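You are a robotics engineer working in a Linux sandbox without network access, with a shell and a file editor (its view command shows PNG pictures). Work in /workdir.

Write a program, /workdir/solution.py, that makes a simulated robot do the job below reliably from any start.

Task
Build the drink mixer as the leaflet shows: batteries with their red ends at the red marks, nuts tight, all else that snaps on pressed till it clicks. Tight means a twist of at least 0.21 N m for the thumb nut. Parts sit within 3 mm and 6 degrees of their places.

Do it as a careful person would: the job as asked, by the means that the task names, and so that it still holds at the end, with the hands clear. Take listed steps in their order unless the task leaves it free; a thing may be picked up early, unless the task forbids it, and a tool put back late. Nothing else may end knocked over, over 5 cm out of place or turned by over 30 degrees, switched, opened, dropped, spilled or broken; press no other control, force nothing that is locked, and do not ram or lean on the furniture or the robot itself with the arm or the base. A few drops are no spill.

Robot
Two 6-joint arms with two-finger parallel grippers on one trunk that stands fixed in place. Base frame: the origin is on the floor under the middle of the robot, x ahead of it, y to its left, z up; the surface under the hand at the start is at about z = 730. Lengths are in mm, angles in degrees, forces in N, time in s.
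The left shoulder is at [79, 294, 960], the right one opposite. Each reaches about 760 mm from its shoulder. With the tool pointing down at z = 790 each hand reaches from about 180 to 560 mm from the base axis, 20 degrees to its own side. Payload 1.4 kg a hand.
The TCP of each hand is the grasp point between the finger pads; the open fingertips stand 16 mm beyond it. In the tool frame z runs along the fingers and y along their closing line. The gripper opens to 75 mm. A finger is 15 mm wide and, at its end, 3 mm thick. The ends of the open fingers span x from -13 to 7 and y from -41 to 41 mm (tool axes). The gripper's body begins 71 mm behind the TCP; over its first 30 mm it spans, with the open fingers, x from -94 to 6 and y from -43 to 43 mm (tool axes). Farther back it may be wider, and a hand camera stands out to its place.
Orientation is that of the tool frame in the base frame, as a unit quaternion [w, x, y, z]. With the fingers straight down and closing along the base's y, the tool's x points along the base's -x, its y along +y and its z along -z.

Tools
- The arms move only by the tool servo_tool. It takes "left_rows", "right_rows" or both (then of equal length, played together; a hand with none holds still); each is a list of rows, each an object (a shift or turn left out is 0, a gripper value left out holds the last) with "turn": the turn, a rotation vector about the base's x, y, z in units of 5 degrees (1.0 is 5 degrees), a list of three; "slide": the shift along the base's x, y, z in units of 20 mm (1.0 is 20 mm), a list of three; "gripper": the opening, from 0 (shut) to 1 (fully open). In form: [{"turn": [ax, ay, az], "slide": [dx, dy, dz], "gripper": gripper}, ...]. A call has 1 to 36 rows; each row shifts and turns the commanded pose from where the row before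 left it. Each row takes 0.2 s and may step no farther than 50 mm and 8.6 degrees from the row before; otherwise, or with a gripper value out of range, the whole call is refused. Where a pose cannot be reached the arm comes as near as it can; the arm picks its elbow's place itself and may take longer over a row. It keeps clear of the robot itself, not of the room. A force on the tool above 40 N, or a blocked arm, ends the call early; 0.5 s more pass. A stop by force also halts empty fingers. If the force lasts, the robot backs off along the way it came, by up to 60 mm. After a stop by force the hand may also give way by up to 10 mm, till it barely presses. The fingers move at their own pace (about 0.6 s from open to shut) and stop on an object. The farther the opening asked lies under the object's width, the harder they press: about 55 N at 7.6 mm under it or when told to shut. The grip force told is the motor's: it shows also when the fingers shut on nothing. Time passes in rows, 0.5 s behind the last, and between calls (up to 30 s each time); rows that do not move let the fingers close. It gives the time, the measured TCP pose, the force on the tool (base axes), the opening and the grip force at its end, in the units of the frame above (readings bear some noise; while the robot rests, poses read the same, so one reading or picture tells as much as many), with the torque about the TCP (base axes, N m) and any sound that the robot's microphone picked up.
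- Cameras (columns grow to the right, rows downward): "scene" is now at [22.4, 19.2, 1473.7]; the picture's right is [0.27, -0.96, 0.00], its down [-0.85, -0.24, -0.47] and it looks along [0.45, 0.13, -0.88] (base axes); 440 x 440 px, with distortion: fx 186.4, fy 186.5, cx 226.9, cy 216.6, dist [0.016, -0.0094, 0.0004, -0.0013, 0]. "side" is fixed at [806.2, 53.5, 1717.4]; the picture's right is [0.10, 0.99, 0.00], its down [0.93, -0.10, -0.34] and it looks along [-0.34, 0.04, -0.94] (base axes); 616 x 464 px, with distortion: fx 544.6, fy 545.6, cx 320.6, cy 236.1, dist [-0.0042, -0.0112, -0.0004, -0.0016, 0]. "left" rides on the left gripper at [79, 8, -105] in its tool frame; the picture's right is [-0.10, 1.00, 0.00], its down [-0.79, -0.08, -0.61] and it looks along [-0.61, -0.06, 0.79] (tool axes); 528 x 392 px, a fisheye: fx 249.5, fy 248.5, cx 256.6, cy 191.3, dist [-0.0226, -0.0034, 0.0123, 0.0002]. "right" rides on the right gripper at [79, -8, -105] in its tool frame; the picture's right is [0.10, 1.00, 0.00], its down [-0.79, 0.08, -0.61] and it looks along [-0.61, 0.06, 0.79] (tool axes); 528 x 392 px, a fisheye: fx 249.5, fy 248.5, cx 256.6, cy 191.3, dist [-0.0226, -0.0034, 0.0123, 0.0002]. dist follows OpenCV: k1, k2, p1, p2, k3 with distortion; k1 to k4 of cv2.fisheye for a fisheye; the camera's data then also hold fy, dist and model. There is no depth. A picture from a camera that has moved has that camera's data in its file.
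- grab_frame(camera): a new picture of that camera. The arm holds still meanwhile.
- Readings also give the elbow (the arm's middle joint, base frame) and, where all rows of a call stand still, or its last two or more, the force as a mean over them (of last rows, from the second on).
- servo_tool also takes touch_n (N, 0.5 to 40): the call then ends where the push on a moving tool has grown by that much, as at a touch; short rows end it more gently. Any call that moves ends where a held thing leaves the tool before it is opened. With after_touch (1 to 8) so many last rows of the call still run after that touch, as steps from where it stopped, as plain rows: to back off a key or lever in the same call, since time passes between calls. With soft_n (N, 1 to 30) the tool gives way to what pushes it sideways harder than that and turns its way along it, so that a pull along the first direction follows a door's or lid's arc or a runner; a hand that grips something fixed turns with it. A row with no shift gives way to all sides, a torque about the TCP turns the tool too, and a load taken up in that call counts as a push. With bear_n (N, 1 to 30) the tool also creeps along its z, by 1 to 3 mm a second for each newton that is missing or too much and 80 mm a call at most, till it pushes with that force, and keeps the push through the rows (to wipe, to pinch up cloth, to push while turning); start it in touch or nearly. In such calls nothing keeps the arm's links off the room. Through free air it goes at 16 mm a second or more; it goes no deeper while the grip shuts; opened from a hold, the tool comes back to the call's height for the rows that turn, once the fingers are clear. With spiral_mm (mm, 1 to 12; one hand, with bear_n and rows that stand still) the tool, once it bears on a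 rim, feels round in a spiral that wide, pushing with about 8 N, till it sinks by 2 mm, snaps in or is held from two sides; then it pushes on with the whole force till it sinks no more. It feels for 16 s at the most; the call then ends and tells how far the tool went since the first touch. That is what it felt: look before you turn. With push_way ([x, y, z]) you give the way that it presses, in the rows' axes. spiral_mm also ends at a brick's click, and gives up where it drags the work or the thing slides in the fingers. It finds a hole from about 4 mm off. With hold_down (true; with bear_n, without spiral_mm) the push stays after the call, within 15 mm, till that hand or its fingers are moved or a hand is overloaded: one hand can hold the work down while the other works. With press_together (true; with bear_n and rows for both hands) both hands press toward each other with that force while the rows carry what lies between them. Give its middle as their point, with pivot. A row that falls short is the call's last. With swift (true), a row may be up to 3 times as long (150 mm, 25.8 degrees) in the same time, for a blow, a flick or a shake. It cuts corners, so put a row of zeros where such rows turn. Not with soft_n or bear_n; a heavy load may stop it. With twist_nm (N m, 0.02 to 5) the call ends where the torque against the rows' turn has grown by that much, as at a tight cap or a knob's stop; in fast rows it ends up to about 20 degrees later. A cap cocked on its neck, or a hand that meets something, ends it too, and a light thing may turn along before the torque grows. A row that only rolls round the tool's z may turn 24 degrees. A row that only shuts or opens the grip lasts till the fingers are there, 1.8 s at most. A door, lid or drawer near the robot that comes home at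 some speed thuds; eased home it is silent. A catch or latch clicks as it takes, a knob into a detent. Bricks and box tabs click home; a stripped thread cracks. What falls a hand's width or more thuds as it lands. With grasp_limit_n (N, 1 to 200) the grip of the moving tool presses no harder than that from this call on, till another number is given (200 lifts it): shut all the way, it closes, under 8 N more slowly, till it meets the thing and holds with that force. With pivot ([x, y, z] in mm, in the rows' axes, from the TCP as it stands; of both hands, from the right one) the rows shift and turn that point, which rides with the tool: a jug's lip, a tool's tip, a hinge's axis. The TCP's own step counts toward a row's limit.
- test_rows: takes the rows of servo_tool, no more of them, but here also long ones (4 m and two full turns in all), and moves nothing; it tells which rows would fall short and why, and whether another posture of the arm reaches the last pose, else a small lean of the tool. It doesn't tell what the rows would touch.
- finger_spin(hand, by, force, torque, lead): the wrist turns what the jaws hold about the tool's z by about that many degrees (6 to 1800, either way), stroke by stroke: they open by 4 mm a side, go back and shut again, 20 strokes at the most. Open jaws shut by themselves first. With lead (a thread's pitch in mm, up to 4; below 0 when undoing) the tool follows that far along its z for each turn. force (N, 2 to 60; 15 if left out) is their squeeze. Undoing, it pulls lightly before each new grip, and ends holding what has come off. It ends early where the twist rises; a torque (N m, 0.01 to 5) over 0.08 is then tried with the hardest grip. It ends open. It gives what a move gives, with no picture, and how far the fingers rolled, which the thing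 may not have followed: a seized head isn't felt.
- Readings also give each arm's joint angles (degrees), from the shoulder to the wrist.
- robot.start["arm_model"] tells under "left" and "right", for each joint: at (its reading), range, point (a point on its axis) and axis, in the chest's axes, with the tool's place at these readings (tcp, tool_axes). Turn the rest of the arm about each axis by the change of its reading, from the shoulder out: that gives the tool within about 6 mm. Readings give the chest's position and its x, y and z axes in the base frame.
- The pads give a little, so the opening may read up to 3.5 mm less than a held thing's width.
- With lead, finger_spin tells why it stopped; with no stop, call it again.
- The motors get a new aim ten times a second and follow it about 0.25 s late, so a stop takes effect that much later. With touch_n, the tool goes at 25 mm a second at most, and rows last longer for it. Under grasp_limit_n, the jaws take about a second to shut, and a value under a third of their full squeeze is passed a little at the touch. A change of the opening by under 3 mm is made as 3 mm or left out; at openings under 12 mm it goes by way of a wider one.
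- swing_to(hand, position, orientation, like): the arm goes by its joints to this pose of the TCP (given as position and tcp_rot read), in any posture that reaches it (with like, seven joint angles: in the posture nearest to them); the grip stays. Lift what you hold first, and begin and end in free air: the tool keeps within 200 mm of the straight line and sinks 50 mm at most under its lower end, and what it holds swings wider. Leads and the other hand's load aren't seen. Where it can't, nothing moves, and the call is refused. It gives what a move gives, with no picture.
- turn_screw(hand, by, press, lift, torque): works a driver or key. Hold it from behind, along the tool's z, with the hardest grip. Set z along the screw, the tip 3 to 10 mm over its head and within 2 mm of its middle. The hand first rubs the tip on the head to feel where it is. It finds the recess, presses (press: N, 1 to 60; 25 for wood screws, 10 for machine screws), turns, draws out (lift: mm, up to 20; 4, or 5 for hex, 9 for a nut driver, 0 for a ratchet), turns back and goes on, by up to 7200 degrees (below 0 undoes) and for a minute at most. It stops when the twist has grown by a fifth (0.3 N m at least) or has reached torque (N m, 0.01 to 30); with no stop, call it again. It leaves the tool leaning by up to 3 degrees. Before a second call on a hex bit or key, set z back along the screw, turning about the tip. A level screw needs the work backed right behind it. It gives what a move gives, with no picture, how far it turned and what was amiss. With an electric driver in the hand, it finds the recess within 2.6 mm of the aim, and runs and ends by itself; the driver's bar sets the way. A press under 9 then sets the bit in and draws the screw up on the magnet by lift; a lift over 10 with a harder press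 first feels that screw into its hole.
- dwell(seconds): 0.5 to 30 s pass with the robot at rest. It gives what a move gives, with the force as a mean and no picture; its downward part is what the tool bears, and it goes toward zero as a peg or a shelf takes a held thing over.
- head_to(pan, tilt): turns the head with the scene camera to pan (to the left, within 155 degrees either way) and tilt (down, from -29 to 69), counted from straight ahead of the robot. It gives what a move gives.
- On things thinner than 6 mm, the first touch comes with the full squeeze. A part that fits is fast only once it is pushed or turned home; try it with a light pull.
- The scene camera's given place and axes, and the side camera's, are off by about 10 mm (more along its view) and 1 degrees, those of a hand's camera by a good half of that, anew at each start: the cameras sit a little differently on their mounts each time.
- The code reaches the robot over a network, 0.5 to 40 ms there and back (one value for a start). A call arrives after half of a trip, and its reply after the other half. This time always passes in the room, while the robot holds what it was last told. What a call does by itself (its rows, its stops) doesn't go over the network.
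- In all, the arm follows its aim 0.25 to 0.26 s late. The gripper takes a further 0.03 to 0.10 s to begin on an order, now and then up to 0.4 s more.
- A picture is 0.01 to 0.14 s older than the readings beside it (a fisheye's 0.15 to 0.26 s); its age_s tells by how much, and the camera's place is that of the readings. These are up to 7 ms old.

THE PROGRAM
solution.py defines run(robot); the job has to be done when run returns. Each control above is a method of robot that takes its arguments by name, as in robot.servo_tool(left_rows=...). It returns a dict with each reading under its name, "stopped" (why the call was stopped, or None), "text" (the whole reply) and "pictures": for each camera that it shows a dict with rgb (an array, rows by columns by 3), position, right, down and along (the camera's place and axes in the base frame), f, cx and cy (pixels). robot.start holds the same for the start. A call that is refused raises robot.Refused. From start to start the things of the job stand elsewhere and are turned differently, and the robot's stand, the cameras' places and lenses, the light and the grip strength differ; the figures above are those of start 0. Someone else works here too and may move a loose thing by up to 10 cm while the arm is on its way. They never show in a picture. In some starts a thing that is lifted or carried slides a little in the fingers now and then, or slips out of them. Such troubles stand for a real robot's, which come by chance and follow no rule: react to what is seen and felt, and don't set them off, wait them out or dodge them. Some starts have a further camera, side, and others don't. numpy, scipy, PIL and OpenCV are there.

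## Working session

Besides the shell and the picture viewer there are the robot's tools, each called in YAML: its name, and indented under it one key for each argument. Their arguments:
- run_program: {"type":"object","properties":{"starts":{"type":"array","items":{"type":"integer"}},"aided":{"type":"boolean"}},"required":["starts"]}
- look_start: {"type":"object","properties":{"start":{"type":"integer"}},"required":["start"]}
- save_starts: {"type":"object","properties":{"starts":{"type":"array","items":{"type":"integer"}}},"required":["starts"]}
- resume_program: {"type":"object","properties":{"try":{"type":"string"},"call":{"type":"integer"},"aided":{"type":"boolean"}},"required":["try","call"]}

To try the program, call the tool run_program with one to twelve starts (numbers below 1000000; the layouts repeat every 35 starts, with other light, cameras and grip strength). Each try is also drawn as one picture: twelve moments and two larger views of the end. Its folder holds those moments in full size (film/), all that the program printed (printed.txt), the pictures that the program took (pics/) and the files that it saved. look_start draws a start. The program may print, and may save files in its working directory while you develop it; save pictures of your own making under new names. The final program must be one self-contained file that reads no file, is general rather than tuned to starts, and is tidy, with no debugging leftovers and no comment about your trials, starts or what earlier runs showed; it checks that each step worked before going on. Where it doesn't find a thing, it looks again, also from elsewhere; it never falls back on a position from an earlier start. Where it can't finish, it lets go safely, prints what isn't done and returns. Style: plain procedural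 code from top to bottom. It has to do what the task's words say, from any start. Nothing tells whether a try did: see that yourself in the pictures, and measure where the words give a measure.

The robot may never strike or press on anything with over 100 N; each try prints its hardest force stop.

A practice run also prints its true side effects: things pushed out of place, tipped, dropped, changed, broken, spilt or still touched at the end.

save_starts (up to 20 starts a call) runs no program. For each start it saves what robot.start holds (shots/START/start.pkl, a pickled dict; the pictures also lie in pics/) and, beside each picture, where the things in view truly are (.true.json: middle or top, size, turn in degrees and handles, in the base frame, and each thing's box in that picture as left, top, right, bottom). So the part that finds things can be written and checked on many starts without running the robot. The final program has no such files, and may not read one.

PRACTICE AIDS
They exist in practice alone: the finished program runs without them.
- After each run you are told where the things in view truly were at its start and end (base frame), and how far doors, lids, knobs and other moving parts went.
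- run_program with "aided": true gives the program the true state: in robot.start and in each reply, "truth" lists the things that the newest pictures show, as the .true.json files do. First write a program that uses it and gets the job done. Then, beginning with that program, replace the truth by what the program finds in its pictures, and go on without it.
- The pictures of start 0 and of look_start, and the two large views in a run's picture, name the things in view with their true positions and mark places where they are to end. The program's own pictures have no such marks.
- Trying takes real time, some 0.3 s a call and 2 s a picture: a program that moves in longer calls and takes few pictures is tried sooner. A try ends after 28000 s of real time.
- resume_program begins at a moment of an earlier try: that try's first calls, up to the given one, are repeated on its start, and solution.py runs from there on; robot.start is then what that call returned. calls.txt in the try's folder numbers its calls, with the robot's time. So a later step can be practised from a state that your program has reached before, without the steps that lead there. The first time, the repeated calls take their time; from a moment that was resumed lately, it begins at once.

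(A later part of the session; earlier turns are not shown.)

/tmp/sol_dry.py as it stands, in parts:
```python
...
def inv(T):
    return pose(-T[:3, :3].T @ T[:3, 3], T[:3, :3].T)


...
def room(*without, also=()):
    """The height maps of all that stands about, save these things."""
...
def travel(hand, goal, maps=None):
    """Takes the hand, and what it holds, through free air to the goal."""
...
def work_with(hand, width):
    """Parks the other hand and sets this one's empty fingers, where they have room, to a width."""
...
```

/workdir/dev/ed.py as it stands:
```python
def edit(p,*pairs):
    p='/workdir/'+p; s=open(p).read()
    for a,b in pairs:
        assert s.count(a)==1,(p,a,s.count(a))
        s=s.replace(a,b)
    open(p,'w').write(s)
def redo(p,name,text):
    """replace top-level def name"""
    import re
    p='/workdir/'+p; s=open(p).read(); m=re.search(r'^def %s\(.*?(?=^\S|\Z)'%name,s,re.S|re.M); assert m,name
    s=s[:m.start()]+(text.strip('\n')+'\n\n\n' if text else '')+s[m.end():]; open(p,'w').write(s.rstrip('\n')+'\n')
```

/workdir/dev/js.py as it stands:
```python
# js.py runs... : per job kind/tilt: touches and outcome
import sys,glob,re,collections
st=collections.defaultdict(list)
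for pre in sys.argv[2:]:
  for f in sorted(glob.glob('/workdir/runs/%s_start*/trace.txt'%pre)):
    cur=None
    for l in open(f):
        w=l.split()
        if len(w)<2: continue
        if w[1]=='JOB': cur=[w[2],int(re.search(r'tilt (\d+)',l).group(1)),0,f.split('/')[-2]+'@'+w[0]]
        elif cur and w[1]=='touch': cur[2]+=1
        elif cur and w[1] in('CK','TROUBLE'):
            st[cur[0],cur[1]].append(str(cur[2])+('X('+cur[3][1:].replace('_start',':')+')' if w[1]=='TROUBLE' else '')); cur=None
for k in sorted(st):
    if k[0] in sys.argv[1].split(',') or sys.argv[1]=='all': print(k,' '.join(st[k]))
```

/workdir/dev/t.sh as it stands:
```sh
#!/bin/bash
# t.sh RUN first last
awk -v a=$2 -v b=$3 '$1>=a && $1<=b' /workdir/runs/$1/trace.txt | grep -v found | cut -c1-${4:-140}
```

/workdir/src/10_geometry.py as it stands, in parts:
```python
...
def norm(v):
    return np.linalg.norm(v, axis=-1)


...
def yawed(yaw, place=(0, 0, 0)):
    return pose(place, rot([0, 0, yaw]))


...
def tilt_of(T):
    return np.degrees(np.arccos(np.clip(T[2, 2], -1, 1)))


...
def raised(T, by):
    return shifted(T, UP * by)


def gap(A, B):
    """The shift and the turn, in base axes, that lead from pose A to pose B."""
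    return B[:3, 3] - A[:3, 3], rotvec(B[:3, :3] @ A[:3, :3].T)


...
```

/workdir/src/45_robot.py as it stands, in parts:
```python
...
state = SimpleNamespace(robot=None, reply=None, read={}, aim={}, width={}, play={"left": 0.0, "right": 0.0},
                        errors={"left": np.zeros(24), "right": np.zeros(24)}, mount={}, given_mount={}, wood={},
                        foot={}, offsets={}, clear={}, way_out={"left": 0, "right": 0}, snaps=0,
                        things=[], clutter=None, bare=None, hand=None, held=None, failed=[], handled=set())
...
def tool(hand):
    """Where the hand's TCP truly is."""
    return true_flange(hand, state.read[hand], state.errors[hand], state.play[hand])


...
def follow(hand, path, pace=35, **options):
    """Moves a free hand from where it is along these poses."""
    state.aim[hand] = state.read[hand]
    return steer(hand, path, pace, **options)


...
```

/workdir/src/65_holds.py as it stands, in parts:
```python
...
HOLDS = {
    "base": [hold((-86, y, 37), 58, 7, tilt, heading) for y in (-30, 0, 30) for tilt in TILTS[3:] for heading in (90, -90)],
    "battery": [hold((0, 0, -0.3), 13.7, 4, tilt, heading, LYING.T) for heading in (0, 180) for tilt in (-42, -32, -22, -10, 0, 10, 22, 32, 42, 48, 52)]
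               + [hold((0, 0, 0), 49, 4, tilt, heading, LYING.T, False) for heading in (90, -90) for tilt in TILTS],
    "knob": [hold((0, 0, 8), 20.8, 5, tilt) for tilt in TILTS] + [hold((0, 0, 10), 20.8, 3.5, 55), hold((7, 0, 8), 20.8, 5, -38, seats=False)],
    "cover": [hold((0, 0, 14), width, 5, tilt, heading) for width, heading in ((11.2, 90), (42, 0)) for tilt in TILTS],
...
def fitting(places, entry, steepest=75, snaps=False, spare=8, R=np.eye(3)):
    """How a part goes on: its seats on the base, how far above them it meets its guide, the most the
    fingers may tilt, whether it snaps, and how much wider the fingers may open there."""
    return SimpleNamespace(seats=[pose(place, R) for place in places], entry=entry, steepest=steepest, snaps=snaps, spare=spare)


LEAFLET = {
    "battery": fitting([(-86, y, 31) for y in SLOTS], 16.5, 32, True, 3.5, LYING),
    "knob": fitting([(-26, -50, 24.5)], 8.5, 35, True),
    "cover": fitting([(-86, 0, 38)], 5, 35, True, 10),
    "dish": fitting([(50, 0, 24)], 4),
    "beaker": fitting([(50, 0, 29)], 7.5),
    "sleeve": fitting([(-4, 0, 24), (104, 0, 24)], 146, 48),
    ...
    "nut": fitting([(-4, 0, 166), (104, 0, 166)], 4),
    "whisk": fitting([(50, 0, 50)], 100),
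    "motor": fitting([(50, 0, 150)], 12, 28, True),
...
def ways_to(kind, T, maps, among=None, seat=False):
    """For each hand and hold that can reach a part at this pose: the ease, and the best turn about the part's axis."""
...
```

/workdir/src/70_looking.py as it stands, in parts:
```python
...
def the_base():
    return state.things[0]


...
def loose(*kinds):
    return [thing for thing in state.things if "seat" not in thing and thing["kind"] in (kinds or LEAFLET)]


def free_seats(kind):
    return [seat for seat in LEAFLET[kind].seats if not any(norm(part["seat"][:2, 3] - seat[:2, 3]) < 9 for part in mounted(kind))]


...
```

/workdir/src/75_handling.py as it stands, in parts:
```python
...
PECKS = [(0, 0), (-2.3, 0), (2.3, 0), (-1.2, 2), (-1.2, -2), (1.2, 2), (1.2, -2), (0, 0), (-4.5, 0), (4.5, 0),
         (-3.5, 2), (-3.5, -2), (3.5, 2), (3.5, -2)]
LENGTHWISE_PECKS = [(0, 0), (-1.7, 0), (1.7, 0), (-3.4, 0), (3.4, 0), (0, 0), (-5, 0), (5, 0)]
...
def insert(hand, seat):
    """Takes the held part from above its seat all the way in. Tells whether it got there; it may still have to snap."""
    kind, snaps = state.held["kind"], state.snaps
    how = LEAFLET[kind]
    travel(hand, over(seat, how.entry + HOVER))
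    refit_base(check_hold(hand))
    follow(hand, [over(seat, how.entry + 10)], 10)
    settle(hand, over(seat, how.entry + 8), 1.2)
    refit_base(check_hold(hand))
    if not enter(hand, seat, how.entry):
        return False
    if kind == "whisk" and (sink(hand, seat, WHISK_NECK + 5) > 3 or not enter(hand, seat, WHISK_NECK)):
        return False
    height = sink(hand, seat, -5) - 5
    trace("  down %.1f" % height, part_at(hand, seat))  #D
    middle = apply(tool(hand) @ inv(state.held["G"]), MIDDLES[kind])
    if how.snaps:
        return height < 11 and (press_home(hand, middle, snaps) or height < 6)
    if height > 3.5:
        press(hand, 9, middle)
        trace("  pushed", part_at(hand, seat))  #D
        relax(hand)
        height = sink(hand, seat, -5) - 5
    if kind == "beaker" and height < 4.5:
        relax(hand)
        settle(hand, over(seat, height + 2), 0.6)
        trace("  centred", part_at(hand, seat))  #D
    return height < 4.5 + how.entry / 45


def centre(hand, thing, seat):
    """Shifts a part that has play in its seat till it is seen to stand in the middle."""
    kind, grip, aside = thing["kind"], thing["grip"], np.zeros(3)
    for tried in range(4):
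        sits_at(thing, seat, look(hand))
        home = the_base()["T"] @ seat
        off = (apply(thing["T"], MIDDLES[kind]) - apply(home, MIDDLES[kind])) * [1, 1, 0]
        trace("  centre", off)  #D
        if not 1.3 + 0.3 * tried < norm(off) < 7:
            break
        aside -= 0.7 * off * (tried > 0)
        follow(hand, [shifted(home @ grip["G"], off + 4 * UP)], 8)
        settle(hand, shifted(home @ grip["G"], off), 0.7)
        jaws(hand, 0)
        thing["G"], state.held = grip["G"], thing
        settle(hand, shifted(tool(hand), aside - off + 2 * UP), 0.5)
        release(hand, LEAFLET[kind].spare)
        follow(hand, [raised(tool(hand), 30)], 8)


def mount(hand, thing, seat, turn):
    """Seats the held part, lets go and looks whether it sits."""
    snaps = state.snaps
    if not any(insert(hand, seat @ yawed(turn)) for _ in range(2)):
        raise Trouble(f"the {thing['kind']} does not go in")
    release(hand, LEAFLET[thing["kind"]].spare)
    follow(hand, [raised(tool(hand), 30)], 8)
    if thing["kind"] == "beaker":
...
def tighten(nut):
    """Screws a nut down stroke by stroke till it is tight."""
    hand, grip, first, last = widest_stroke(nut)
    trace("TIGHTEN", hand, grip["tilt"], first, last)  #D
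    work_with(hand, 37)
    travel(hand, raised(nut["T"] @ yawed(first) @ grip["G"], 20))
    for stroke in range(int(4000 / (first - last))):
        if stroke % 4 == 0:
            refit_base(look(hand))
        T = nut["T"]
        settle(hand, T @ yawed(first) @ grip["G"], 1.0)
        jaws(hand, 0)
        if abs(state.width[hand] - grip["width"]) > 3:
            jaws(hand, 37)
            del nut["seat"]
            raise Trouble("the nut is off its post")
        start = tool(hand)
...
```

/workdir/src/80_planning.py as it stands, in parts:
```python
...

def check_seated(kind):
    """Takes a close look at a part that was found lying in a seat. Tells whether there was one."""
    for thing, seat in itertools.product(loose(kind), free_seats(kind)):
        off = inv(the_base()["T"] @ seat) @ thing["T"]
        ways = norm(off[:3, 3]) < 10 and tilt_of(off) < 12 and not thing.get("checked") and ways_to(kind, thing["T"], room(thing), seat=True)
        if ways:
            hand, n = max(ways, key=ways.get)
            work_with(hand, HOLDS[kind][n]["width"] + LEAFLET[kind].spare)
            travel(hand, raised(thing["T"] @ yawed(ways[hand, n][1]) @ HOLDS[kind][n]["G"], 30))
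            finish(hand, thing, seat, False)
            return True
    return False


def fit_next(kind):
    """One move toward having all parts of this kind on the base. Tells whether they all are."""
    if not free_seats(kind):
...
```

```bash
cd /workdir && grep "tight" runs/04[01]_start*/trace.txt | grep -E " [0-9]\. +[0-9]+\. .*[0-9]\. +[0-9]\. | [0-9]\.  " | cut -c6-150; echo; f=$(grep -l "^1227   tight" runs/04*/trace.txt); d=$(dirname $f); echo $d; awk '$1>=1196 && $1<=1229' $d/servo.txt | cut -c1-150; grep TIGHTEN $f
```

```text
040_start253/trace.txt:1316   not tight [ 0. 15. 22. 30. 29. 41. 42. 41. 41. 29. 24. 22.  7. 27. 39. 43.]
040_start253/trace.txt:1348   tight [ 0. 26. 41. 41. 34. 28. 31. 14.  4.  7. 27. 52. 62.]
040_start253/trace.txt:1608   tight [ 0.  9. 13. 19. 23. 24. 46. 38.]
040_start255/trace.txt:1487   tight [ 0. 15. 16. 16.  4. 21. 24. 25. 32. 32. 34. 39. 51.]
040_start259/trace.txt:1335   tight [ 0. 14. 22. 23. 29. 33. 33. 29. 23. 17.  7.  4. 24. 35. 45. 51.]
040_start259/trace.txt:1610   tight [ 0. 26. 30. 25. 19. 17.  7.  1. 22. 35. 48. 49.]
040_start266/trace.txt:1509   tight [ 0. 14. 18. 23. 23. 21. 20. 22.  6.  2. 20. 28. 39. 44. 45.]
041_start263/trace.txt:1227   tight [ 0. 13. 22. 27. 32. 30. 29. 23. 14.  6.  8. 25. 38. 45. 53.]
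041_start265/trace.txt:1634   not tight [ 0.  8. 21. 19. 23. 28. 36. 24. 20. 20. 20. 15.  2.  1.  5.  3.]
041_start268/trace.txt:1395   tight [ 0. 17. 22. 24. 32. 35. 36. 33. 24. 15.  2. 20. 33. 40. 50.]
041_start274/trace.txt:1545   tight [ 0. 15. 22. 23. 19. 15.  4.  0. 20. 20. 33. 23. 41. 49.]

runs/041_start263
1196 r 2 [0.8 0.3 2.2] [ 0.1 -0.4 -0. ] -> [480.4 -82.1 908.8] [ 26.4  45.    0.   57.1  69.9  73.8 -63.5] [-7.  -2.5 -1.9] 37.2 1630.1
1197 r 2 [0 0 0] [0 0 0] -> [482.6 -83.2 909.7] [ 26.2  44.9   0.   57.   69.6  74.  -63.6] [0.8 1.2 0.7] 26.8 1631.3
1198 r 1 [ 0.  0. -3.] [0. 0. 0.] -> [482.5 -82.8 909.5] [ 26.2  44.9   0.   57.1  69.6  74.  -63.6] [2.3 1.6 2.7] 26.8 1632.0
1199 r 27 [-3.6  5.   1.8] [   0.5   -5.3 -134.7] -> [481.3 -82.  909.6] [ 26.6  40.8   0.   64.7  59.9  78.  -42. ] [ 1.8  0.3 -0.1] 26.8 1634.7
1200 r 1 [-0.2  0.  -0. ] [ 0.  -0.1 -3. ] -> [481.1 -81.8 909.5] [ 26.7  40.7   0.   64.7  59.7  78.3 -40.8] [1.4 0.9 1.4] 26.8 1635.4
1201 r 2 [0 0 0] [0 0 0] -> [481.1 -81.8 909.4] [ 26.7  40.7   0.   64.7  59.7  78.3 -40.8] [2.  1.2 0.5] 26.8 1636.3
1202 r 1 [-0.2  0.  -0. ] [ 0.  -0.1 -3. ] -> [480.8 -81.5 909.3] [ 26.8  40.2   0.   65.8  58.4  78.8 -38.3] [ 0.6 -0.8  0. ] 26.8 1637.0
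1203 r 2 [0 0 0] [0 0 0] -> [480.8 -81.5 909.4] [ 26.8  40.1   0.   65.8  58.4  78.9 -38.2] [ 1.5  0.8 -0.2] 26.8 1637.9
1204 r 1 [-0.2  0.   0. ] [ 0.  -0.1 -3. ] -> [481.5 -82.6 909.3] [ 26.7  39.5   0.   67.   57.   79.7 -35.4] [-5.3 -3.2  0.3] 26.8 1638.7
1205 r 2 [0 0 0] [0 0 0] -> [480.9 -81.6 909.2] [ 26.9  39.5   0.   67.   57.   79.8 -35.3] [-0.7  0.  -0.1] 26.8 1639.6
1206 r 1 [-0.2  0.   0. ] [ 0.  -0.1 -3. ] -> [480.6 -81.2 909.3] [ 27.1  39.3   0.   67.4  56.4  80.7 -32.6] [-1.  -1.8 -0.6] 26.8 1640.3
1207 r 2 [0 0 0] [0 0 0] -> [480.7 -81.4 909.2] [ 27.   39.3   0.   67.4  56.3  80.7 -32.5] [2.2 0.7 0.3] 26.8 1641.2
1208 r 1 [-0.2  0.   0. ] [ 0.  -0.1 -3. ] -> [481.  -81.6 909.3] [ 27.1  39.    0.   67.9  55.6  81.5 -29.7] [ 1.  -0.2  0.3] 26.8 1641.9
1209 r 2 [0 0 0] [0 0 0] -> [480.8 -81.3 909.2] [ 27.1  39.    0.   67.9  55.6  81.5 -29.6] [2.7 0.9 0.3] 26.8 1642.8
1210 r 1 [-0.2  0.   0. ] [ 0.  -0.1 -3. ] -> [480.4 -81.  909.5] [ 27.3  38.9   0.   68.   55.2  82.5 -26.4] [ 1.  -0.8  0. ] 26.8 1643.5
1211 r 2 [0 0 0] [0 0 0] -> [480.5 -81.  909.4] [ 27.2  38.9   0.   68.   55.2  82.5 -26.3] [2.2 0.2 0.6] 26.8 1644.5
1212 r 1 [-0.1  0.   0. ] [ 0.  -0.1 -3. ] -> [481.  -81.9 909.7] [ 27.2  38.5   0.   68.8  54.1  83.6 -22.7] [7.3 1.6 2.6] 26.8 1645.2
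1213 r 2 [0 0 0] [0 0 0] -> [480.8 -81.  909.4] [ 27.4  38.5   0.   68.8  54.1  83.7 -22.7] [1.6 0.8 0.2] 26.8 1646.1
1214 r 1 [-0.1  0.   0. ] [ 0.  -0.1 -3. ] -> [480.6 -82.2 909. ] [ 27.3  38.2   0.   69.3  53.6  84.7 -19.6] [-4.7 -3.   0.1] 26.5 1646.9
1215 r 2 [0 0 0] [0 0 0] -> [480.1 -80.8 909.2] [ 27.5  38.2   0.   69.3  53.6  84.8 -19.5] [-0.3  0.5 -0.2] 26.5 1647.8
1216 r 1 [-0.1  0.1  0. ] [ 0.  -0.1 -3. ] -> [480.2 -80.2 909.4] [ 27.6  38.    0.   69.7  52.9  85.9 -16. ] [1.6 0.3 1.3] 26.3 1648.6
1217 r 2 [0 0 0] [0 0 0] -> [480.2 -80.3 909.5] [ 27.6  38.    0.   69.7  52.9  85.9 -16. ] [1.3 1.3 1. ] 26.3 1649.5
1218 r 1 [-0.1  0.1  0. ] [ 0.  -0.1 -3. ] -> [480.3 -79.9 909.8] [ 27.8  37.7   0.   70.2  52.3  86.9 -13.1] [4.1 0.4 2.6] 26.0 1650.2
1219 r 2 [0 0 0] [0 0 0] -> [480.2 -80.  909.6] [ 27.8  37.8   0.   70.2  52.3  86.9 -13.1] [2.4 0.8 0.4] 26.0 1651.1
1220 r 1 [-0.1  0.1  0. ] [ 0.  -0.1 -3. ] -> [480.2 -79.6 909.3] [ 28.   37.8   0.   70.1  52.2  87.8 -11.4] [-3.3 -2.8 -0.1] 25.7 1651.9
1221 r 2 [0 0 0] [0 0 0] -> [480.4 -80.1 909.5] [ 27.9  37.8   0.   70.1  52.2  87.8 -11.3] [ 0.3  0.2 -1.1] 25.7 1652.8
1222 r 1 [-0.1  0.1  0. ] [ 0.  -0.1 -3. ] -> [480.4 -80.  909.6] [28.1 37.8  0.  70.1 52.2 89.  -9.2] [ 0.1 -0.9  0.3] 25.7 1653.6
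1223 r 2 [0 0 0] [0 0 0] -> [480.4 -80.1 909.6] [28.1 37.8  0.  70.1 52.2 89.  -9. ] [ 0.5 -0.4  0.2] 25.7 1654.5
1224 r 1 [-0.1  0.   0. ] [ 0.  -0.1 -3. ] -> [480.4 -79.8 909.6] [28.2 37.7  0.  70.3 51.9 89.9 -6.5] [ 0.9 -0.4 -0.2] 25.7 1655.2
1225 r 2 [0 0 0] [0 0 0] -> [480.5 -80.1 909.6] [28.2 37.7  0.  70.4 51.8 90.  -6.4] [ 1.  -0.4 -0.2] 25.7 1656.1
1226 r 1 [-0.1  0.   0. ] [ 0.  -0.1 -3. ] -> [480.2 -79.4 909.6] [28.4 37.5  0.  70.7 51.5 90.9 -4.1] [ 0.1 -0.3 -0.1] 25.7 1656.8
1227 r 2 [0 0 0] [0 0 0] -> [480.5 -79.9 909.7] [28.3 37.5  0.  70.7 51.5 90.9 -3.9] [ 2.1  0.4 -0.2] 25.7 1657.8
1228 r 2 [ 1.2  1.5 -0.2] [ 0.  -0.2  3.9] -> [480.2 -79.1 909.5] [28.4 37.6  0.  70.6 51.5 90.9 -4. ] [ 1.  -0.9  0.8] 25.7 1658.7
1229 r 2 [0 0 0] [0 0 0] -> [481.  -80.  909.6] [28.2 37.5  0.  70.6 51.4 90.8 -4.1] [-0.2 -0.4 -0.5] 36.9 1659.8
1042 TIGHTEN right 20 180 45
1376 TIGHTEN left 28 120 0
```

```bash
cd /workdir && python3 dev/js.py whisk,beaker,dish,motor,cap,sleeve,bridge 036 037 038 039 040 041 | cut -c1-200; dev/t.sh 041_start274 1548 1590 120
```

```text
('beaker', 0) 4 2 28X(38:187@1076) 28X(38:187@1555) 1
('beaker', 10) 1 1 1 2
('beaker', 20) 1 1 1 3 1 1 1 1 1 1X(41:265@710) 1
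('beaker', 28) 1 1 1 1 1 1 2 1 1 1 2
('beaker', 63) 1
('beaker', 69) 1 1 0X(41:271@828)
('beaker', 75) 1 1 1 1 1 0X(41:271@764) 1
('bridge', 0) 1 1 1 1 1 1
('bridge', 10) 3 1 1 1 2 1 1 2 0X(41:263@757) 1 1
('bridge', 20) 1 2 1 2 2 2 1 1
('bridge', 28) 2 0X(38:196@647) 2 9
('bridge', 35) 9 9 1
('bridge', 42) 1
('dish', 35) 0X(39:216@928)
('dish', 42) 2 2 2
('dish', 48) 2 2 2 2 2 2 2 3 2 2 2 2 0X(39:237@553) 2 2 2 2 2 2 2 2 2 4X(41:262@801) 2 2 2 2 2 2 2 2 2
('dish', 52) 2 2
('motor', 0) 1 1
('motor', 10) 1 1 0X(40:259@1677) 28X(40:259@4098) 28X(40:259@4901) 1 1
('motor', 20) 1 1 0X(38:178@1540) 1 1 1 1 1 1 1 28X(40:259@1754) 28X(40:259@2562) 28X(40:259@2934) 28X(40:259@3719) 28X(40:259@4496) 1 1 1 1 10 1 1
('motor', 28) 1 1 1 28X(40:259@2166) 28X(40:259@3308) 1 1
('sleeve', 20) 1 1 1 1 1 1 0X(39:238@711) 1 1
('sleeve', 28) 1 1 3 2 1 1 0X(38:194@720) 1 2 1 9 1 1 1 9 1 1 2 1 2 1 1 1 1 1 1 1
('sleeve', 35) 1 1 2 2 9 4 2X(39:229@702) 1 2 1 2 2 2 1 2 1 1 2
('sleeve', 42) 2 1 1 1 1 1 1 1 2 1 1 1
('sleeve', 48) 4X(40:252@764) 1
('sleeve', 63) 7X(38:175@1101) 4X(39:237@735)
('whisk', 20) 2 2 2 2
('whisk', 28) 3 0X(39:229@1618) 2 2 2 2 2 2 2
('whisk', 35) 4 2 2 2 2 2 2 2 2 2
('whisk', 42) 0X(40:253@1720) 3 4
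('whisk', 48) 3 2 5
('whisk', 52) 3 4 0X(41:268@1605)
('whisk', 57) 2 0X(41:274@1547)
1553   fit whisk [5.7 3.1 0.9] [-0. -0. -0.] m 0.37 c 0.14 v 1
1563   fit whisk [ 0.1 -0.1 -0.2] [-0. -0. -0.] m 0.35 c -0.51 v 2
1571   fit whisk [-1.3 -0.6 -0. ] [-0.1  0.2 -0.1] m 0.38 c 0.15 v 3
1577   shut whisk [ 1.9 -0.7  1. ] [ 0.2  0.2 -0.1] w 28.2
1578   in hand [-0.9 -0.3  0.3] [-0.   0.5  0. ] m 0.36
1580   in hand [-0.2 -0.   0.1] [ 0.1  0.1 -0. ] m 0.36 0.39 0.22 0.21
1584   in hand [-0.4 -0.  -0.1] [ 0.1  0.2 -0. ] m 0.45 0.39 0.31 0.31
1584   base [0. 0. 0.] [0. 0. 0.] m 0.00
1584 TROUBLE the base is not where it was @ fit_next mount <genexpr> insert refit_base
1587   in hand [ 2.3 -0.1 -1.4] [-0.  -1.2  0. ] m 0.43 0.36 0.28 0.30
```

```bash
cd /workdir && python3 - <<'E'
exec(open('dev/ed.py').read())
edit('src/65_holds.py',('"beaker": fitting([(50, 0, 29)], 7.5),','"beaker": fitting([(50, 0, 29)], 7.5, spare=13),'),
 ('"whisk": fitting([(50, 0, 50)], 100),','"whisk": fitting([(50, 0, 50)], 100, 52),'))
edit('src/75_handling.py',
('(-3.5, 2), (-3.5, -2), (3.5, 2), (3.5, -2)]','(0, 3.8), (0, -3.8), (-3.5, 2), (-3.5, -2), (3.5, 2), (3.5, -2), (-2.3, 4), (2.3, -4), (2.3, 4), (-2.3, -4)]'),
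('''    return height < 4.5 + how.entry / 45
''','''    return height < (4.5 + how.entry / 45 if how.entry > 6 else 7)
'''),
('''    follow(hand, [raised(tool(hand), 30)], 8)
    if thing["kind"] == "beaker":
        centre(hand, thing, seat @ yawed(turn))
    finish(hand, thing, seat, state.snaps > snaps)


def finish(hand, thing, seat, snapped):
    """Looks whether a part sits; one that has yet to snap is pressed home first."""
    thing["checked"] = True
''','''    follow(hand, [raised(tool(hand), 30)], 8)
    finish(hand, thing, seat, turn, state.snaps > snaps)


def finish(hand, thing, seat, turn, snapped):
    """Looks whether a part sits; one that has yet to snap is pressed home first."""
    if thing["kind"] == "beaker":
        centre(hand, thing, seat @ yawed(turn))
    thing["checked"] = True
'''),
('''    for stroke in range(int(4000 / (first - last))):
        if stroke % 4 == 0:
''','''    free = True
    for stroke in range(int(4000 / (first - last))):
        if stroke % 4 == 0 or not free:
'''))
redo('src/80_planning.py','check_seated','''
def check_seated(kind):
    """Takes a close look at a part that was found lying in a seat. Tells whether there was one."""
    for thing, seat in itertools.product(loose(kind), free_seats(kind)):
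        home = the_base()["T"] @ seat
        off = inv(home) @ thing["T"]
        ways = norm(off[:3, 3]) < 10 and tilt_of(off) < 12 and not thing.get("checked") and ways_to(kind, home, room(thing), seat=True)
        if ways:
            hand, n = max(ways, key=ways.get)
            thing["grip"], turn = HOLDS[kind][n], ways[hand, n][1]
            work_with(hand, thing["grip"]["width"] + LEAFLET[kind].spare)
            travel(hand, raised(home @ yawed(turn) @ thing["grip"]["G"], 30 + max(gap(home, thing["T"])[0][2], 0)))
            finish(hand, thing, seat, turn, False)
            return True
    return False
''')
E
./mk.sh "DEV.most=4"; grep -n "def grounded" -A10 src/*.py
```

```text
src/60_paths.py:69:def grounded(kind, T):
src/60_paths.py-70-    """This pose, raised if the part would reach into the table."""
src/60_paths.py-71-    return raised(T, max(0, TABLE + 0.3 - apply(T, LOADS[kind])[:, 2].min()) if kind != "base" else 0)
src/60_paths.py-72-
src/60_paths.py-73-
src/60_paths.py-74-def room(*without, also=()):
src/60_paths.py-75-    """The height maps of all that stands about, save these things."""
src/60_paths.py-76-    heights = state.clutter.copy()
src/60_paths.py-77-    for thing in [*all_but(*without), *also]:
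src/60_paths.py-78-        points = apply(thing["T"], SKINS[thing["kind"]])
src/60_paths.py-79-        np.maximum.at(heights, cells(points), points[:, 2].astype(np.float32))
```

run_program:
  starts: [276,277,278,279,287,288,294,308,281]

```text
start 276: the program ran to its end; ended at 2954 s after 2252 calls; force stops 0; side effects: none; picture: runs/042_start276/film.png
truly, at the start (base frame, mm): mixer base middle [540.0, 78.0, 815.0], turned -90.0 degrees; drip dish middle [601.0, 339.0, 736.0], turned 84.0 degrees; steel beaker middle [355.0, 154.0, 775.0], turned 70.0 degrees; motor bridge middle [345.0, -80.0, 736.0], turned -40.0 degrees; post sleeve middle [475.0, -247.0, 795.0], turned -90.0 degrees; buffer ring middle [429.0, 146.0, 734.0], turned -56.0 degrees; post sleeve middle [525.0, -247.0, 795.0], turned -90.0 degrees; buffer ring middle [648.0, 110.0, 734.0], turned -166.0 degrees; whisk middle [604.0, -109.0, 786.0], turned 142.0 degrees; mixer battery middle [392.0, 22.0, 737.0], turned 87.0 degrees; mixer battery middle [654.0, 203.0, 737.0], turned 62.0 degrees; mixer battery middle [312.0, 24.0, 737.0], turned 171.0 degrees; mixer battery middle [337.0, 244.0, 737.0], turned -29.0 degrees; thumb nut middle [322.0, -254.0, 737.0], turned -175.0 degrees; thumb nut middle [522.0, -142.0, 737.0], turned -85.0 degrees; battery cover middle [413.0, 382.0, 740.0], turned -78.0 degrees
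truly, at the end (base frame, mm): mixer base middle [468.0, 82.0, 815.0], turned -100.0 degrees; drip dish middle [461.0, 32.0, 760.0], turned 70.0 degrees; steel beaker middle [460.0, 34.0, 804.0], turned 142.0 degrees; motor bridge middle [459.0, 32.0, 874.0], turned 80.0 degrees; post sleeve middle [450.0, -20.0, 811.0], turned -39.0 degrees; buffer ring middle [469.0, 85.0, 884.0], turned -139.0 degrees; post sleeve middle [469.0, 86.0, 811.0], turned -53.0 degrees; buffer ring middle [450.0, -21.0, 884.0], turned -56.0 degrees; whisk middle [460.0, 32.0, 836.0], turned 148.0 degrees; mixer battery middle [525.0, 159.0, 761.0], turned -100.0 degrees; mixer battery middle [470.0, 169.0, 761.0], turned -101.0 degrees; mixer battery middle [442.0, 174.0, 761.0], turned -100.0 degrees; mixer battery middle [498.0, 164.0, 761.0], turned -101.0 degrees; thumb nut middle [450.0, -21.0, 896.0], turned 120.0 degrees; thumb nut middle [469.0, 86.0, 896.0], turned -56.0 degrees; battery cover middle [484.0, 166.0, 778.0], turned -101.0 degrees
Trouble: the beaker does not go in
The mixer is built.

start 277: the program ran to its end; ended at 2122 s after 1566 calls; force stops 0; side effects: none; picture: runs/042_start277/film.png
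truly, at the start (base frame, mm): mixer base middle [510.0, -64.0, 815.0], turned -101.0 degrees; drip dish middle [554.0, 231.0, 736.0], turned -103.0 degrees; steel beaker middle [549.0, 124.0, 775.0], turned -85.0 degrees; motor bridge middle [253.0, -382.0, 736.0], turned -31.0 degrees; post sleeve middle [425.0, -397.0, 795.0], turned -90.0 degrees; buffer ring middle [261.0, -145.0, 734.0], turned -139.0 degrees; post sleeve middle [475.0, -397.0, 795.0], turned -90.0 degrees; buffer ring middle [323.0, -46.0, 734.0], turned 123.0 degrees; whisk middle [287.0, -197.0, 786.0], turned 55.0 degrees; mixer battery middle [334.0, 85.0, 737.0], turned 17.0 degrees; mixer battery middle [346.0, -103.0, 737.0], turned 10.0 degrees; mixer battery middle [244.0, -64.0, 737.0], turned 166.0 degrees; mixer battery middle [649.0, 224.0, 737.0], turned 26.0 degrees; thumb nut middle [417.0, -288.0, 737.0], turned 27.0 degrees; thumb nut middle [440.0, -340.0, 737.0], turned -71.0 degrees; battery cover middle [440.0, 202.0, 740.0], turned 89.0 degrees
truly, at the end (base frame, mm): mixer base middle [477.0, -59.0, 815.0], turned -86.0 degrees; drip dish middle [480.0, -109.0, 760.0], turned -128.0 degrees; steel beaker middle [478.0, -108.0, 804.0], turned 159.0 degrees; motor bridge middle [480.0, -108.0, 874.0], turned -87.0 degrees; post sleeve middle [477.0, -54.0, 811.0], turned 64.0 degrees; buffer ring middle [477.0, -54.0, 884.0], turned -105.0 degrees; post sleeve middle [483.0, -162.0, 811.0], turned 64.0 degrees; buffer ring middle [483.0, -162.0, 884.0], turned 95.0 degrees; whisk middle [481.0, -108.0, 836.0], turned 43.0 degrees; mixer battery middle [485.0, 28.0, 761.0], turned -86.0 degrees; mixer battery middle [457.0, 26.0, 761.0], turned -86.0 degrees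; mixer battery middle [513.0, 30.0, 761.0], turned -86.0 degrees; mixer battery middle [429.0, 25.0, 761.0], turned -86.0 degrees; thumb nut middle [477.0, -55.0, 896.0], turned 27.0 degrees; thumb nut middle [484.0, -162.0, 896.0], turned -42.0 degrees; battery cover middle [471.0, 27.0, 778.0], turned 94.0 degrees
The mixer is built.

start 278: the program ran to its end; ended at 2580 s after 1790 calls; force stops 0; side effects: none; picture: runs/042_start278/film.png
truly, at the start (base frame, mm): mixer base middle [530.0, 133.0, 815.0], turned -94.0 degrees; drip dish middle [641.0, 389.0, 736.0], turned -9.0 degrees; steel beaker middle [328.0, 271.0, 775.0], turned -94.0 degrees; motor bridge middle [473.0, -57.0, 736.0], turned -5.0 degrees; post sleeve middle [425.0, -197.0, 795.0], turned -90.0 degrees; buffer ring middle [298.0, 51.0, 734.0], turned 119.0 degrees; post sleeve middle [475.0, -197.0, 795.0], turned -90.0 degrees; buffer ring middle [594.0, -49.0, 734.0], turned 83.0 degrees; whisk middle [556.0, -197.0, 786.0], turned 106.0 degrees; mixer battery middle [403.0, 227.0, 737.0], turned -5.0 degrees; mixer battery middle [384.0, 402.0, 737.0], turned -153.0 degrees; mixer battery middle [367.0, 69.0, 737.0], turned -133.0 degrees; mixer battery middle [504.0, 385.0, 737.0], turned 15.0 degrees; thumb nut middle [292.0, -159.0, 737.0], turned -54.0 degrees; thumb nut middle [517.0, -122.0, 737.0], turned -169.0 degrees; battery cover middle [221.0, 395.0, 740.0], turned 101.0 degrees
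truly, at the end (base frame, mm): mixer base middle [469.0, 24.0, 815.0], turned -116.0 degrees; drip dish middle [445.0, -21.0, 760.0], turned 80.0 degrees; steel beaker middle [447.0, -20.0, 804.0], turned 76.0 degrees; motor bridge middle [446.0, -21.0, 874.0], turned -117.0 degrees; post sleeve middle [471.0, 28.0, 811.0], turned -130.0 degrees; buffer ring middle [422.0, -69.0, 884.0], turned 81.0 degrees; post sleeve middle [423.0, -69.0, 811.0], turned -39.0 degrees; buffer ring middle [470.0, 27.0, 884.0], turned 44.0 degrees; whisk middle [446.0, -20.0, 836.0], turned 127.0 degrees; mixer battery middle [545.0, 82.0, 761.0], turned -116.0 degrees; mixer battery middle [470.0, 120.0, 761.0], turned -116.0 degrees; mixer battery middle [495.0, 107.0, 761.0], turned -117.0 degrees; mixer battery middle [520.0, 95.0, 761.0], turned -117.0 degrees; thumb nut middle [423.0, -69.0, 896.0], turned -144.0 degrees; thumb nut middle [471.0, 28.0, 896.0], turned 177.0 degrees; battery cover middle [507.0, 101.0, 778.0], turned -117.0 degrees
Trouble: the battery is not where it was
Trouble: the hand is held back
The mixer is built.

start 279: the program ran to its end; ended at 2431 s after 1789 calls; force stops 0; side effects: none; picture: runs/042_start279/film.png
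truly, at the start (base frame, mm): mixer base middle [490.0, -72.0, 815.0], turned -90.0 degrees; drip dish middle [546.0, 196.0, 736.0], turned -56.0 degrees; steel beaker middle [555.0, 107.0, 775.0], turned -92.0 degrees; motor bridge middle [527.0, -281.0, 736.0], turned 5.0 degrees; post sleeve middle [425.0, -397.0, 795.0], turned -90.0 degrees; buffer ring middle [362.0, -337.0, 734.0], turned -101.0 degrees; post sleeve middle [475.0, -397.0, 795.0], turned -90.0 degrees; buffer ring middle [333.0, -45.0, 734.0], turned -166.0 degrees; whisk middle [411.0, -265.0, 786.0], turned -123.0 degrees; mixer battery middle [333.0, -203.0, 737.0], turned 88.0 degrees; mixer battery middle [609.0, -68.0, 737.0], turned -120.0 degrees; mixer battery middle [200.0, -13.0, 737.0], turned 126.0 degrees; mixer battery middle [251.0, -95.0, 737.0], turned -12.0 degrees; thumb nut middle [311.0, -384.0, 737.0], turned -148.0 degrees; thumb nut middle [473.0, -352.0, 737.0], turned 154.0 degrees; battery cover middle [273.0, 172.0, 740.0], turned 94.0 degrees
truly, at the end (base frame, mm): mixer base middle [459.0, -68.0, 815.0], turned -76.0 degrees; drip dish middle [472.0, -116.0, 760.0], turned -57.0 degrees; steel beaker middle [472.0, -117.0, 804.0], turned -77.0 degrees; motor bridge middle [471.0, -116.0, 874.0], turned -76.0 degrees; post sleeve middle [484.0, -169.0, 811.0], turned -75.0 degrees; buffer ring middle [484.0, -169.0, 884.0], turned -13.0 degrees; post sleeve middle [459.0, -64.0, 811.0], turned -136.0 degrees; buffer ring middle [457.0, -64.0, 884.0], turned -35.0 degrees; whisk middle [471.0, -117.0, 836.0], turned 177.0 degrees; mixer battery middle [398.0, 5.0, 761.0], turned -76.0 degrees; mixer battery middle [479.0, 25.0, 762.0], turned -76.0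 degrees; mixer battery middle [425.0, 12.0, 761.0], turned -76.0 degrees; mixer battery middle [452.0, 18.0, 761.0], turned -76.0 degrees; thumb nut middle [484.0, -169.0, 896.0], turned -82.0 degrees; thumb nut middle [458.0, -65.0, 896.0], turned -22.0 degrees; battery cover middle [438.0, 15.0, 778.0], turned 103.0 degrees
Trouble: the beaker is not where it was
The mixer is built.

start 287: the program ran to its end; ended at 2489 s after 1780 calls; force stops 0; side effects: none; picture: runs/042_start287/film.png
truly, at the start (base frame, mm): mixer base middle [485.0, 46.0, 815.0], turned 88.0 degrees; drip dish middle [539.0, 397.0, 736.0], turned -102.0 degrees; steel beaker middle [653.0, 425.0, 775.0], turned 27.0 degrees; motor bridge middle [299.0, -29.0, 736.0], turned -160.0 degrees; post sleeve middle [425.0, -197.0, 795.0], turned -90.0 degrees; buffer ring middle [370.0, 156.0, 734.0], turned -78.0 degrees; post sleeve middle [475.0, -197.0, 795.0], turned -90.0 degrees; buffer ring middle [601.0, 154.0, 734.0], turned 79.0 degrees; whisk middle [472.0, -147.0, 786.0], turned 83.0 degrees; mixer battery middle [517.0, 215.0, 737.0], turned 21.0 degrees; mixer battery middle [351.0, 211.0, 737.0], turned -85.0 degrees; mixer battery middle [557.0, 305.0, 737.0], turned -152.0 degrees; mixer battery middle [285.0, 186.0, 737.0], turned 23.0 degrees; thumb nut middle [284.0, -206.0, 737.0], turned 65.0 degrees; thumb nut middle [414.0, -150.0, 737.0], turned -138.0 degrees; battery cover middle [417.0, 435.0, 740.0], turned 99.0 degrees
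truly, at the end (base frame, mm): mixer base middle [433.0, 20.0, 815.0], turned 62.0 degrees; drip dish middle [456.0, 64.0, 760.0], turned -116.0 degrees; steel beaker middle [456.0, 64.0, 804.0], turned -29.0 degrees; motor bridge middle [457.0, 65.0, 874.0], turned -118.0 degrees; post sleeve middle [432.0, 16.0, 811.0], turned -13.0 degrees; buffer ring middle [431.0, 17.0, 884.0], turned 47.0 degrees; post sleeve middle [483.0, 112.0, 811.0], turned -120.0 degrees; buffer ring middle [482.0, 112.0, 884.0], turned 125.0 degrees; whisk middle [457.0, 64.0, 836.0], turned 55.0 degrees; mixer battery middle [381.0, -49.0, 761.0], turned 62.0 degrees; mixer battery middle [356.0, -36.0, 761.0], turned 62.0 degrees; mixer battery middle [431.0, -75.0, 761.0], turned 63.0 degrees; mixer battery middle [406.0, -62.0, 761.0], turned 61.0 degrees; thumb nut middle [432.0, 17.0, 896.0], turned 137.0 degrees; thumb nut middle [482.0, 112.0, 896.0], turned 5.0 degrees; battery cover middle [393.0, -56.0, 778.0], turned 63.0 degrees
The mixer is built.

start 288: the program ran to its end; ended at 2309 s after 1660 calls; force stops 0; side effects: none; picture: runs/042_start288/film.png
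truly, at the start (base frame, mm): mixer base middle [506.0, 96.0, 815.0], turned -100.0 degrees; drip dish middle [561.0, 420.0, 736.0], turned -73.0 degrees; steel beaker middle [604.0, 301.0, 775.0], turned 164.0 degrees; motor bridge middle [228.0, 2.0, 736.0], turned -39.0 degrees; post sleeve middle [425.0, -197.0, 795.0], turned -90.0 degrees; buffer ring middle [275.0, -151.0, 734.0], turned 141.0 degrees; post sleeve middle [475.0, -197.0, 795.0], turned -90.0 degrees; buffer ring middle [345.0, 41.0, 734.0], turned -151.0 degrees; whisk middle [373.0, 123.0, 786.0], turned 167.0 degrees; mixer battery middle [264.0, 182.0, 737.0], turned 27.0 degrees; mixer battery middle [419.0, 318.0, 741.0], turned 90.0 degrees; mixer battery middle [711.0, 439.0, 737.0], turned -132.0 degrees; mixer battery middle [361.0, 219.0, 737.0], turned 88.0 degrees; thumb nut middle [362.0, -224.0, 737.0], turned -103.0 degrees; thumb nut middle [429.0, -84.0, 737.0], turned -134.0 degrees; battery cover middle [388.0, 432.0, 740.0], turned -105.0 degrees
truly, at the end (base frame, mm): mixer base middle [477.0, 70.0, 815.0], turned -109.0 degrees; drip dish middle [462.0, 22.0, 760.0], turned -140.0 degrees; steel beaker middle [462.0, 24.0, 804.0], turned 54.0 degrees; motor bridge middle [462.0, 23.0, 874.0], turned -109.0 degrees; post sleeve middle [443.0, -28.0, 811.0], turned -20.0 degrees; buffer ring middle [444.0, -28.0, 884.0], turned 120.0 degrees; post sleeve middle [478.0, 74.0, 811.0], turned 11.0 degrees; buffer ring middle [479.0, 74.0, 884.0], turned -141.0 degrees; whisk middle [462.0, 23.0, 836.0], turned -139.0 degrees; mixer battery middle [518.0, 147.0, 762.0], turned -110.0 degrees; mixer battery middle [492.0, 156.0, 762.0], turned -109.0 degrees; mixer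 battery middle [545.0, 138.0, 761.0], turned -109.0 degrees; mixer battery middle [465.0, 165.0, 761.0], turned -109.0 degrees; thumb nut middle [443.0, -28.0, 896.0], turned 167.0 degrees; thumb nut middle [478.0, 74.0, 896.0], turned -160.0 degrees; battery cover middle [505.0, 152.0, 778.0], turned -109.0 degrees
The mixer is built.

start 294: the program ran to its end; ended at 2449 s after 1777 calls; force stops 0; side effects: none; picture: runs/042_start294/film.png
truly, at the start (base frame, mm): mixer base middle [531.0, -69.0, 815.0], turned -92.0 degrees; drip dish middle [650.0, 227.0, 736.0], turned -142.0 degrees; steel beaker middle [560.0, 122.0, 775.0], turned -78.0 degrees; motor bridge middle [263.0, -424.0, 736.0], turned -90.0 degrees; post sleeve middle [425.0, -397.0, 795.0], turned -90.0 degrees; buffer ring middle [249.0, 185.0, 734.0], turned -160.0 degrees; post sleeve middle [475.0, -397.0, 795.0], turned -90.0 degrees; buffer ring middle [366.0, -10.0, 734.0], turned -149.0 degrees; whisk middle [402.0, -198.0, 786.0], turned 165.0 degrees; mixer battery middle [287.0, 3.0, 737.0], turned -126.0 degrees; mixer battery middle [272.0, 121.0, 737.0], turned 60.0 degrees; mixer battery middle [357.0, 50.0, 737.0], turned 32.0 degrees; mixer battery middle [561.0, 208.0, 737.0], turned -123.0 degrees; thumb nut middle [393.0, -343.0, 737.0], turned 17.0 degrees; thumb nut middle [493.0, -333.0, 737.0], turned -89.0 degrees; battery cover middle [422.0, 213.0, 740.0], turned -81.0 degrees
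truly, at the end (base frame, mm): mixer base middle [478.0, -83.0, 815.0], turned -68.0 degrees; drip dish middle [496.0, -128.0, 760.0], turned -169.0 degrees; steel beaker middle [496.0, -130.0, 804.0], turned -130.0 degrees; motor bridge middle [497.0, -130.0, 874.0], turned 112.0 degrees; post sleeve middle [517.0, -179.0, 811.0], turned -128.0 degrees; buffer ring middle [476.0, -79.0, 884.0], turned 147.0 degrees; post sleeve middle [477.0, -79.0, 811.0], turned 6.0 degrees; buffer ring middle [516.0, -179.0, 884.0], turned -81.0 degrees; whisk middle [496.0, -129.0, 836.0], turned 156.0 degrees; mixer battery middle [407.0, -19.0, 761.0], turned -68.0 degrees; mixer battery middle [459.0, 2.0, 761.0], turned -69.0 degrees; mixer battery middle [433.0, -8.0, 761.0], turned -69.0 degrees; mixer battery middle [484.0, 13.0, 761.0], turned -68.0 degrees; thumb nut middle [476.0, -79.0, 896.0], turned 49.0 degrees; thumb nut middle [517.0, -179.0, 896.0], turned -60.0 degrees; battery cover middle [446.0, -3.0, 778.0], turned -68.0 degrees
The mixer is built.

start 308: the program ran to its end; ended at 2342 s after 1646 calls; force stops 0; side effects: none; picture: runs/042_start308/film.png
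truly, at the start (base frame, mm): mixer base middle [540.0, 28.0, 815.0], turned -90.0 degrees; drip dish middle [594.0, 324.0, 736.0], turned -179.0 degrees; steel beaker middle [638.0, 233.0, 775.0], turned 91.0 degrees; motor bridge middle [471.0, -151.0, 736.0], turned 1.0 degrees; post sleeve middle [475.0, -297.0, 795.0], turned -90.0 degrees; buffer ring middle [669.0, -134.0, 734.0], turned -20.0 degrees; post sleeve middle [525.0, -297.0, 795.0], turned -90.0 degrees; buffer ring middle [664.0, 144.0, 734.0], turned -67.0 degrees; whisk middle [645.0, -53.0, 743.0], turned -167.0 degrees; mixer battery middle [312.0, 302.0, 737.0], turned 95.0 degrees; mixer battery middle [426.0, 36.0, 737.0], turned 87.0 degrees; mixer battery middle [406.0, -86.0, 737.0], turned 32.0 degrees; mixer battery middle [395.0, 278.0, 737.0], turned 174.0 degrees; thumb nut middle [357.0, -171.0, 737.0], turned -2.0 degrees; thumb nut middle [558.0, -238.0, 737.0], turned -115.0 degrees; battery cover middle [283.0, 90.0, 740.0], turned -93.0 degrees
truly, at the end (base frame, mm): mixer base middle [425.0, 23.0, 815.0], turned -90.0 degrees; drip dish middle [424.0, -26.0, 760.0], turned 120.0 degrees; steel beaker middle [424.0, -26.0, 804.0], turned 89.0 degrees; motor bridge middle [425.0, -27.0, 874.0], turned 90.0 degrees; post sleeve middle [425.0, -80.0, 811.0], turned -32.0 degrees; buffer ring middle [425.0, -81.0, 884.0], turned 23.0 degrees; post sleeve middle [425.0, 28.0, 811.0], turned -1.0 degrees; buffer ring middle [425.0, 27.0, 884.0], turned 172.0 degrees; whisk middle [425.0, -27.0, 836.0], turned 125.0 degrees; mixer battery middle [411.0, 109.0, 761.0], turned -90.0 degrees; mixer battery middle [467.0, 109.0, 761.0], turned -91.0 degrees; mixer battery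 middle [439.0, 109.0, 761.0], turned -90.0 degrees; mixer battery middle [383.0, 109.0, 761.0], turned -90.0 degrees; thumb nut middle [425.0, -81.0, 896.0], turned -27.0 degrees; thumb nut middle [425.0, 27.0, 896.0], turned 44.0 degrees; battery cover middle [425.0, 109.0, 778.0], turned -90.0 degrees
Trouble: the cap is not where it was
The mixer is built.

start 281: the program ran to its end; ended at 2604 s after 1897 calls; force stops 0; side effects: none; picture: runs/042_start281/film.png
truly, at the start (base frame, mm): mixer base middle [507.0, -32.0, 815.0], turned -91.0 degrees; drip dish middle [597.0, 276.0, 736.0], turned -105.0 degrees; steel beaker middle [584.0, 176.0, 775.0], turned -86.0 degrees; motor bridge middle [345.0, -202.0, 736.0], turned 89.0 degrees; post sleeve middle [425.0, -347.0, 795.0], turned -90.0 degrees; buffer ring middle [515.0, -216.0, 734.0], turned -10.0 degrees; post sleeve middle [475.0, -347.0, 795.0], turned -90.0 degrees; buffer ring middle [379.0, -102.0, 734.0], turned 131.0 degrees; whisk middle [571.0, -279.0, 786.0], turned 15.0 degrees; mixer battery middle [328.0, 243.0, 737.0], turned 154.0 degrees; mixer battery middle [424.0, 251.0, 737.0], turned 178.0 degrees; mixer battery middle [367.0, 311.0, 737.0], turned -175.0 degrees; mixer battery middle [294.0, 166.0, 737.0], turned 106.0 degrees; thumb nut middle [225.0, -261.0, 737.0], turned 112.0 degrees; thumb nut middle [456.0, -287.0, 737.0], turned -65.0 degrees; battery cover middle [287.0, 37.0, 740.0], turned 26.0 degrees
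truly, at the end (base frame, mm): mixer base middle [478.0, -28.0, 815.0], turned -77.0 degrees; drip dish middle [487.0, -76.0, 760.0], turned -122.0 degrees; steel beaker middle [488.0, -77.0, 804.0], turned -74.0 degrees; motor bridge middle [489.0, -76.0, 874.0], turned -77.0 degrees; post sleeve middle [501.0, -129.0, 811.0], turned -108.0 degrees; buffer ring middle [477.0, -24.0, 884.0], turned -14.0 degrees; post sleeve middle [477.0, -23.0, 811.0], turned 30.0 degrees; buffer ring middle [501.0, -129.0, 884.0], turned 129.0 degrees; whisk middle [489.0, -75.0, 836.0], turned 27.0 degrees; mixer battery middle [472.0, 59.0, 761.0], turned -77.0 degrees; mixer battery middle [500.0, 66.0, 761.0], turned -77.0 degrees; mixer battery middle [418.0, 47.0, 761.0], turned -78.0 degrees; mixer battery middle [445.0, 53.0, 761.0], turned -78.0 degrees; thumb nut middle [477.0, -24.0, 896.0], turned -126.0 degrees; thumb nut middle [500.0, -129.0, 896.0], turned -104.0 degrees; battery cover middle [459.0, 56.0, 778.0], turned 102.0 degrees
Trouble: the nut slipped out of the fingers
Trouble: the nut slipped out of the fingers
The mixer is built.
```

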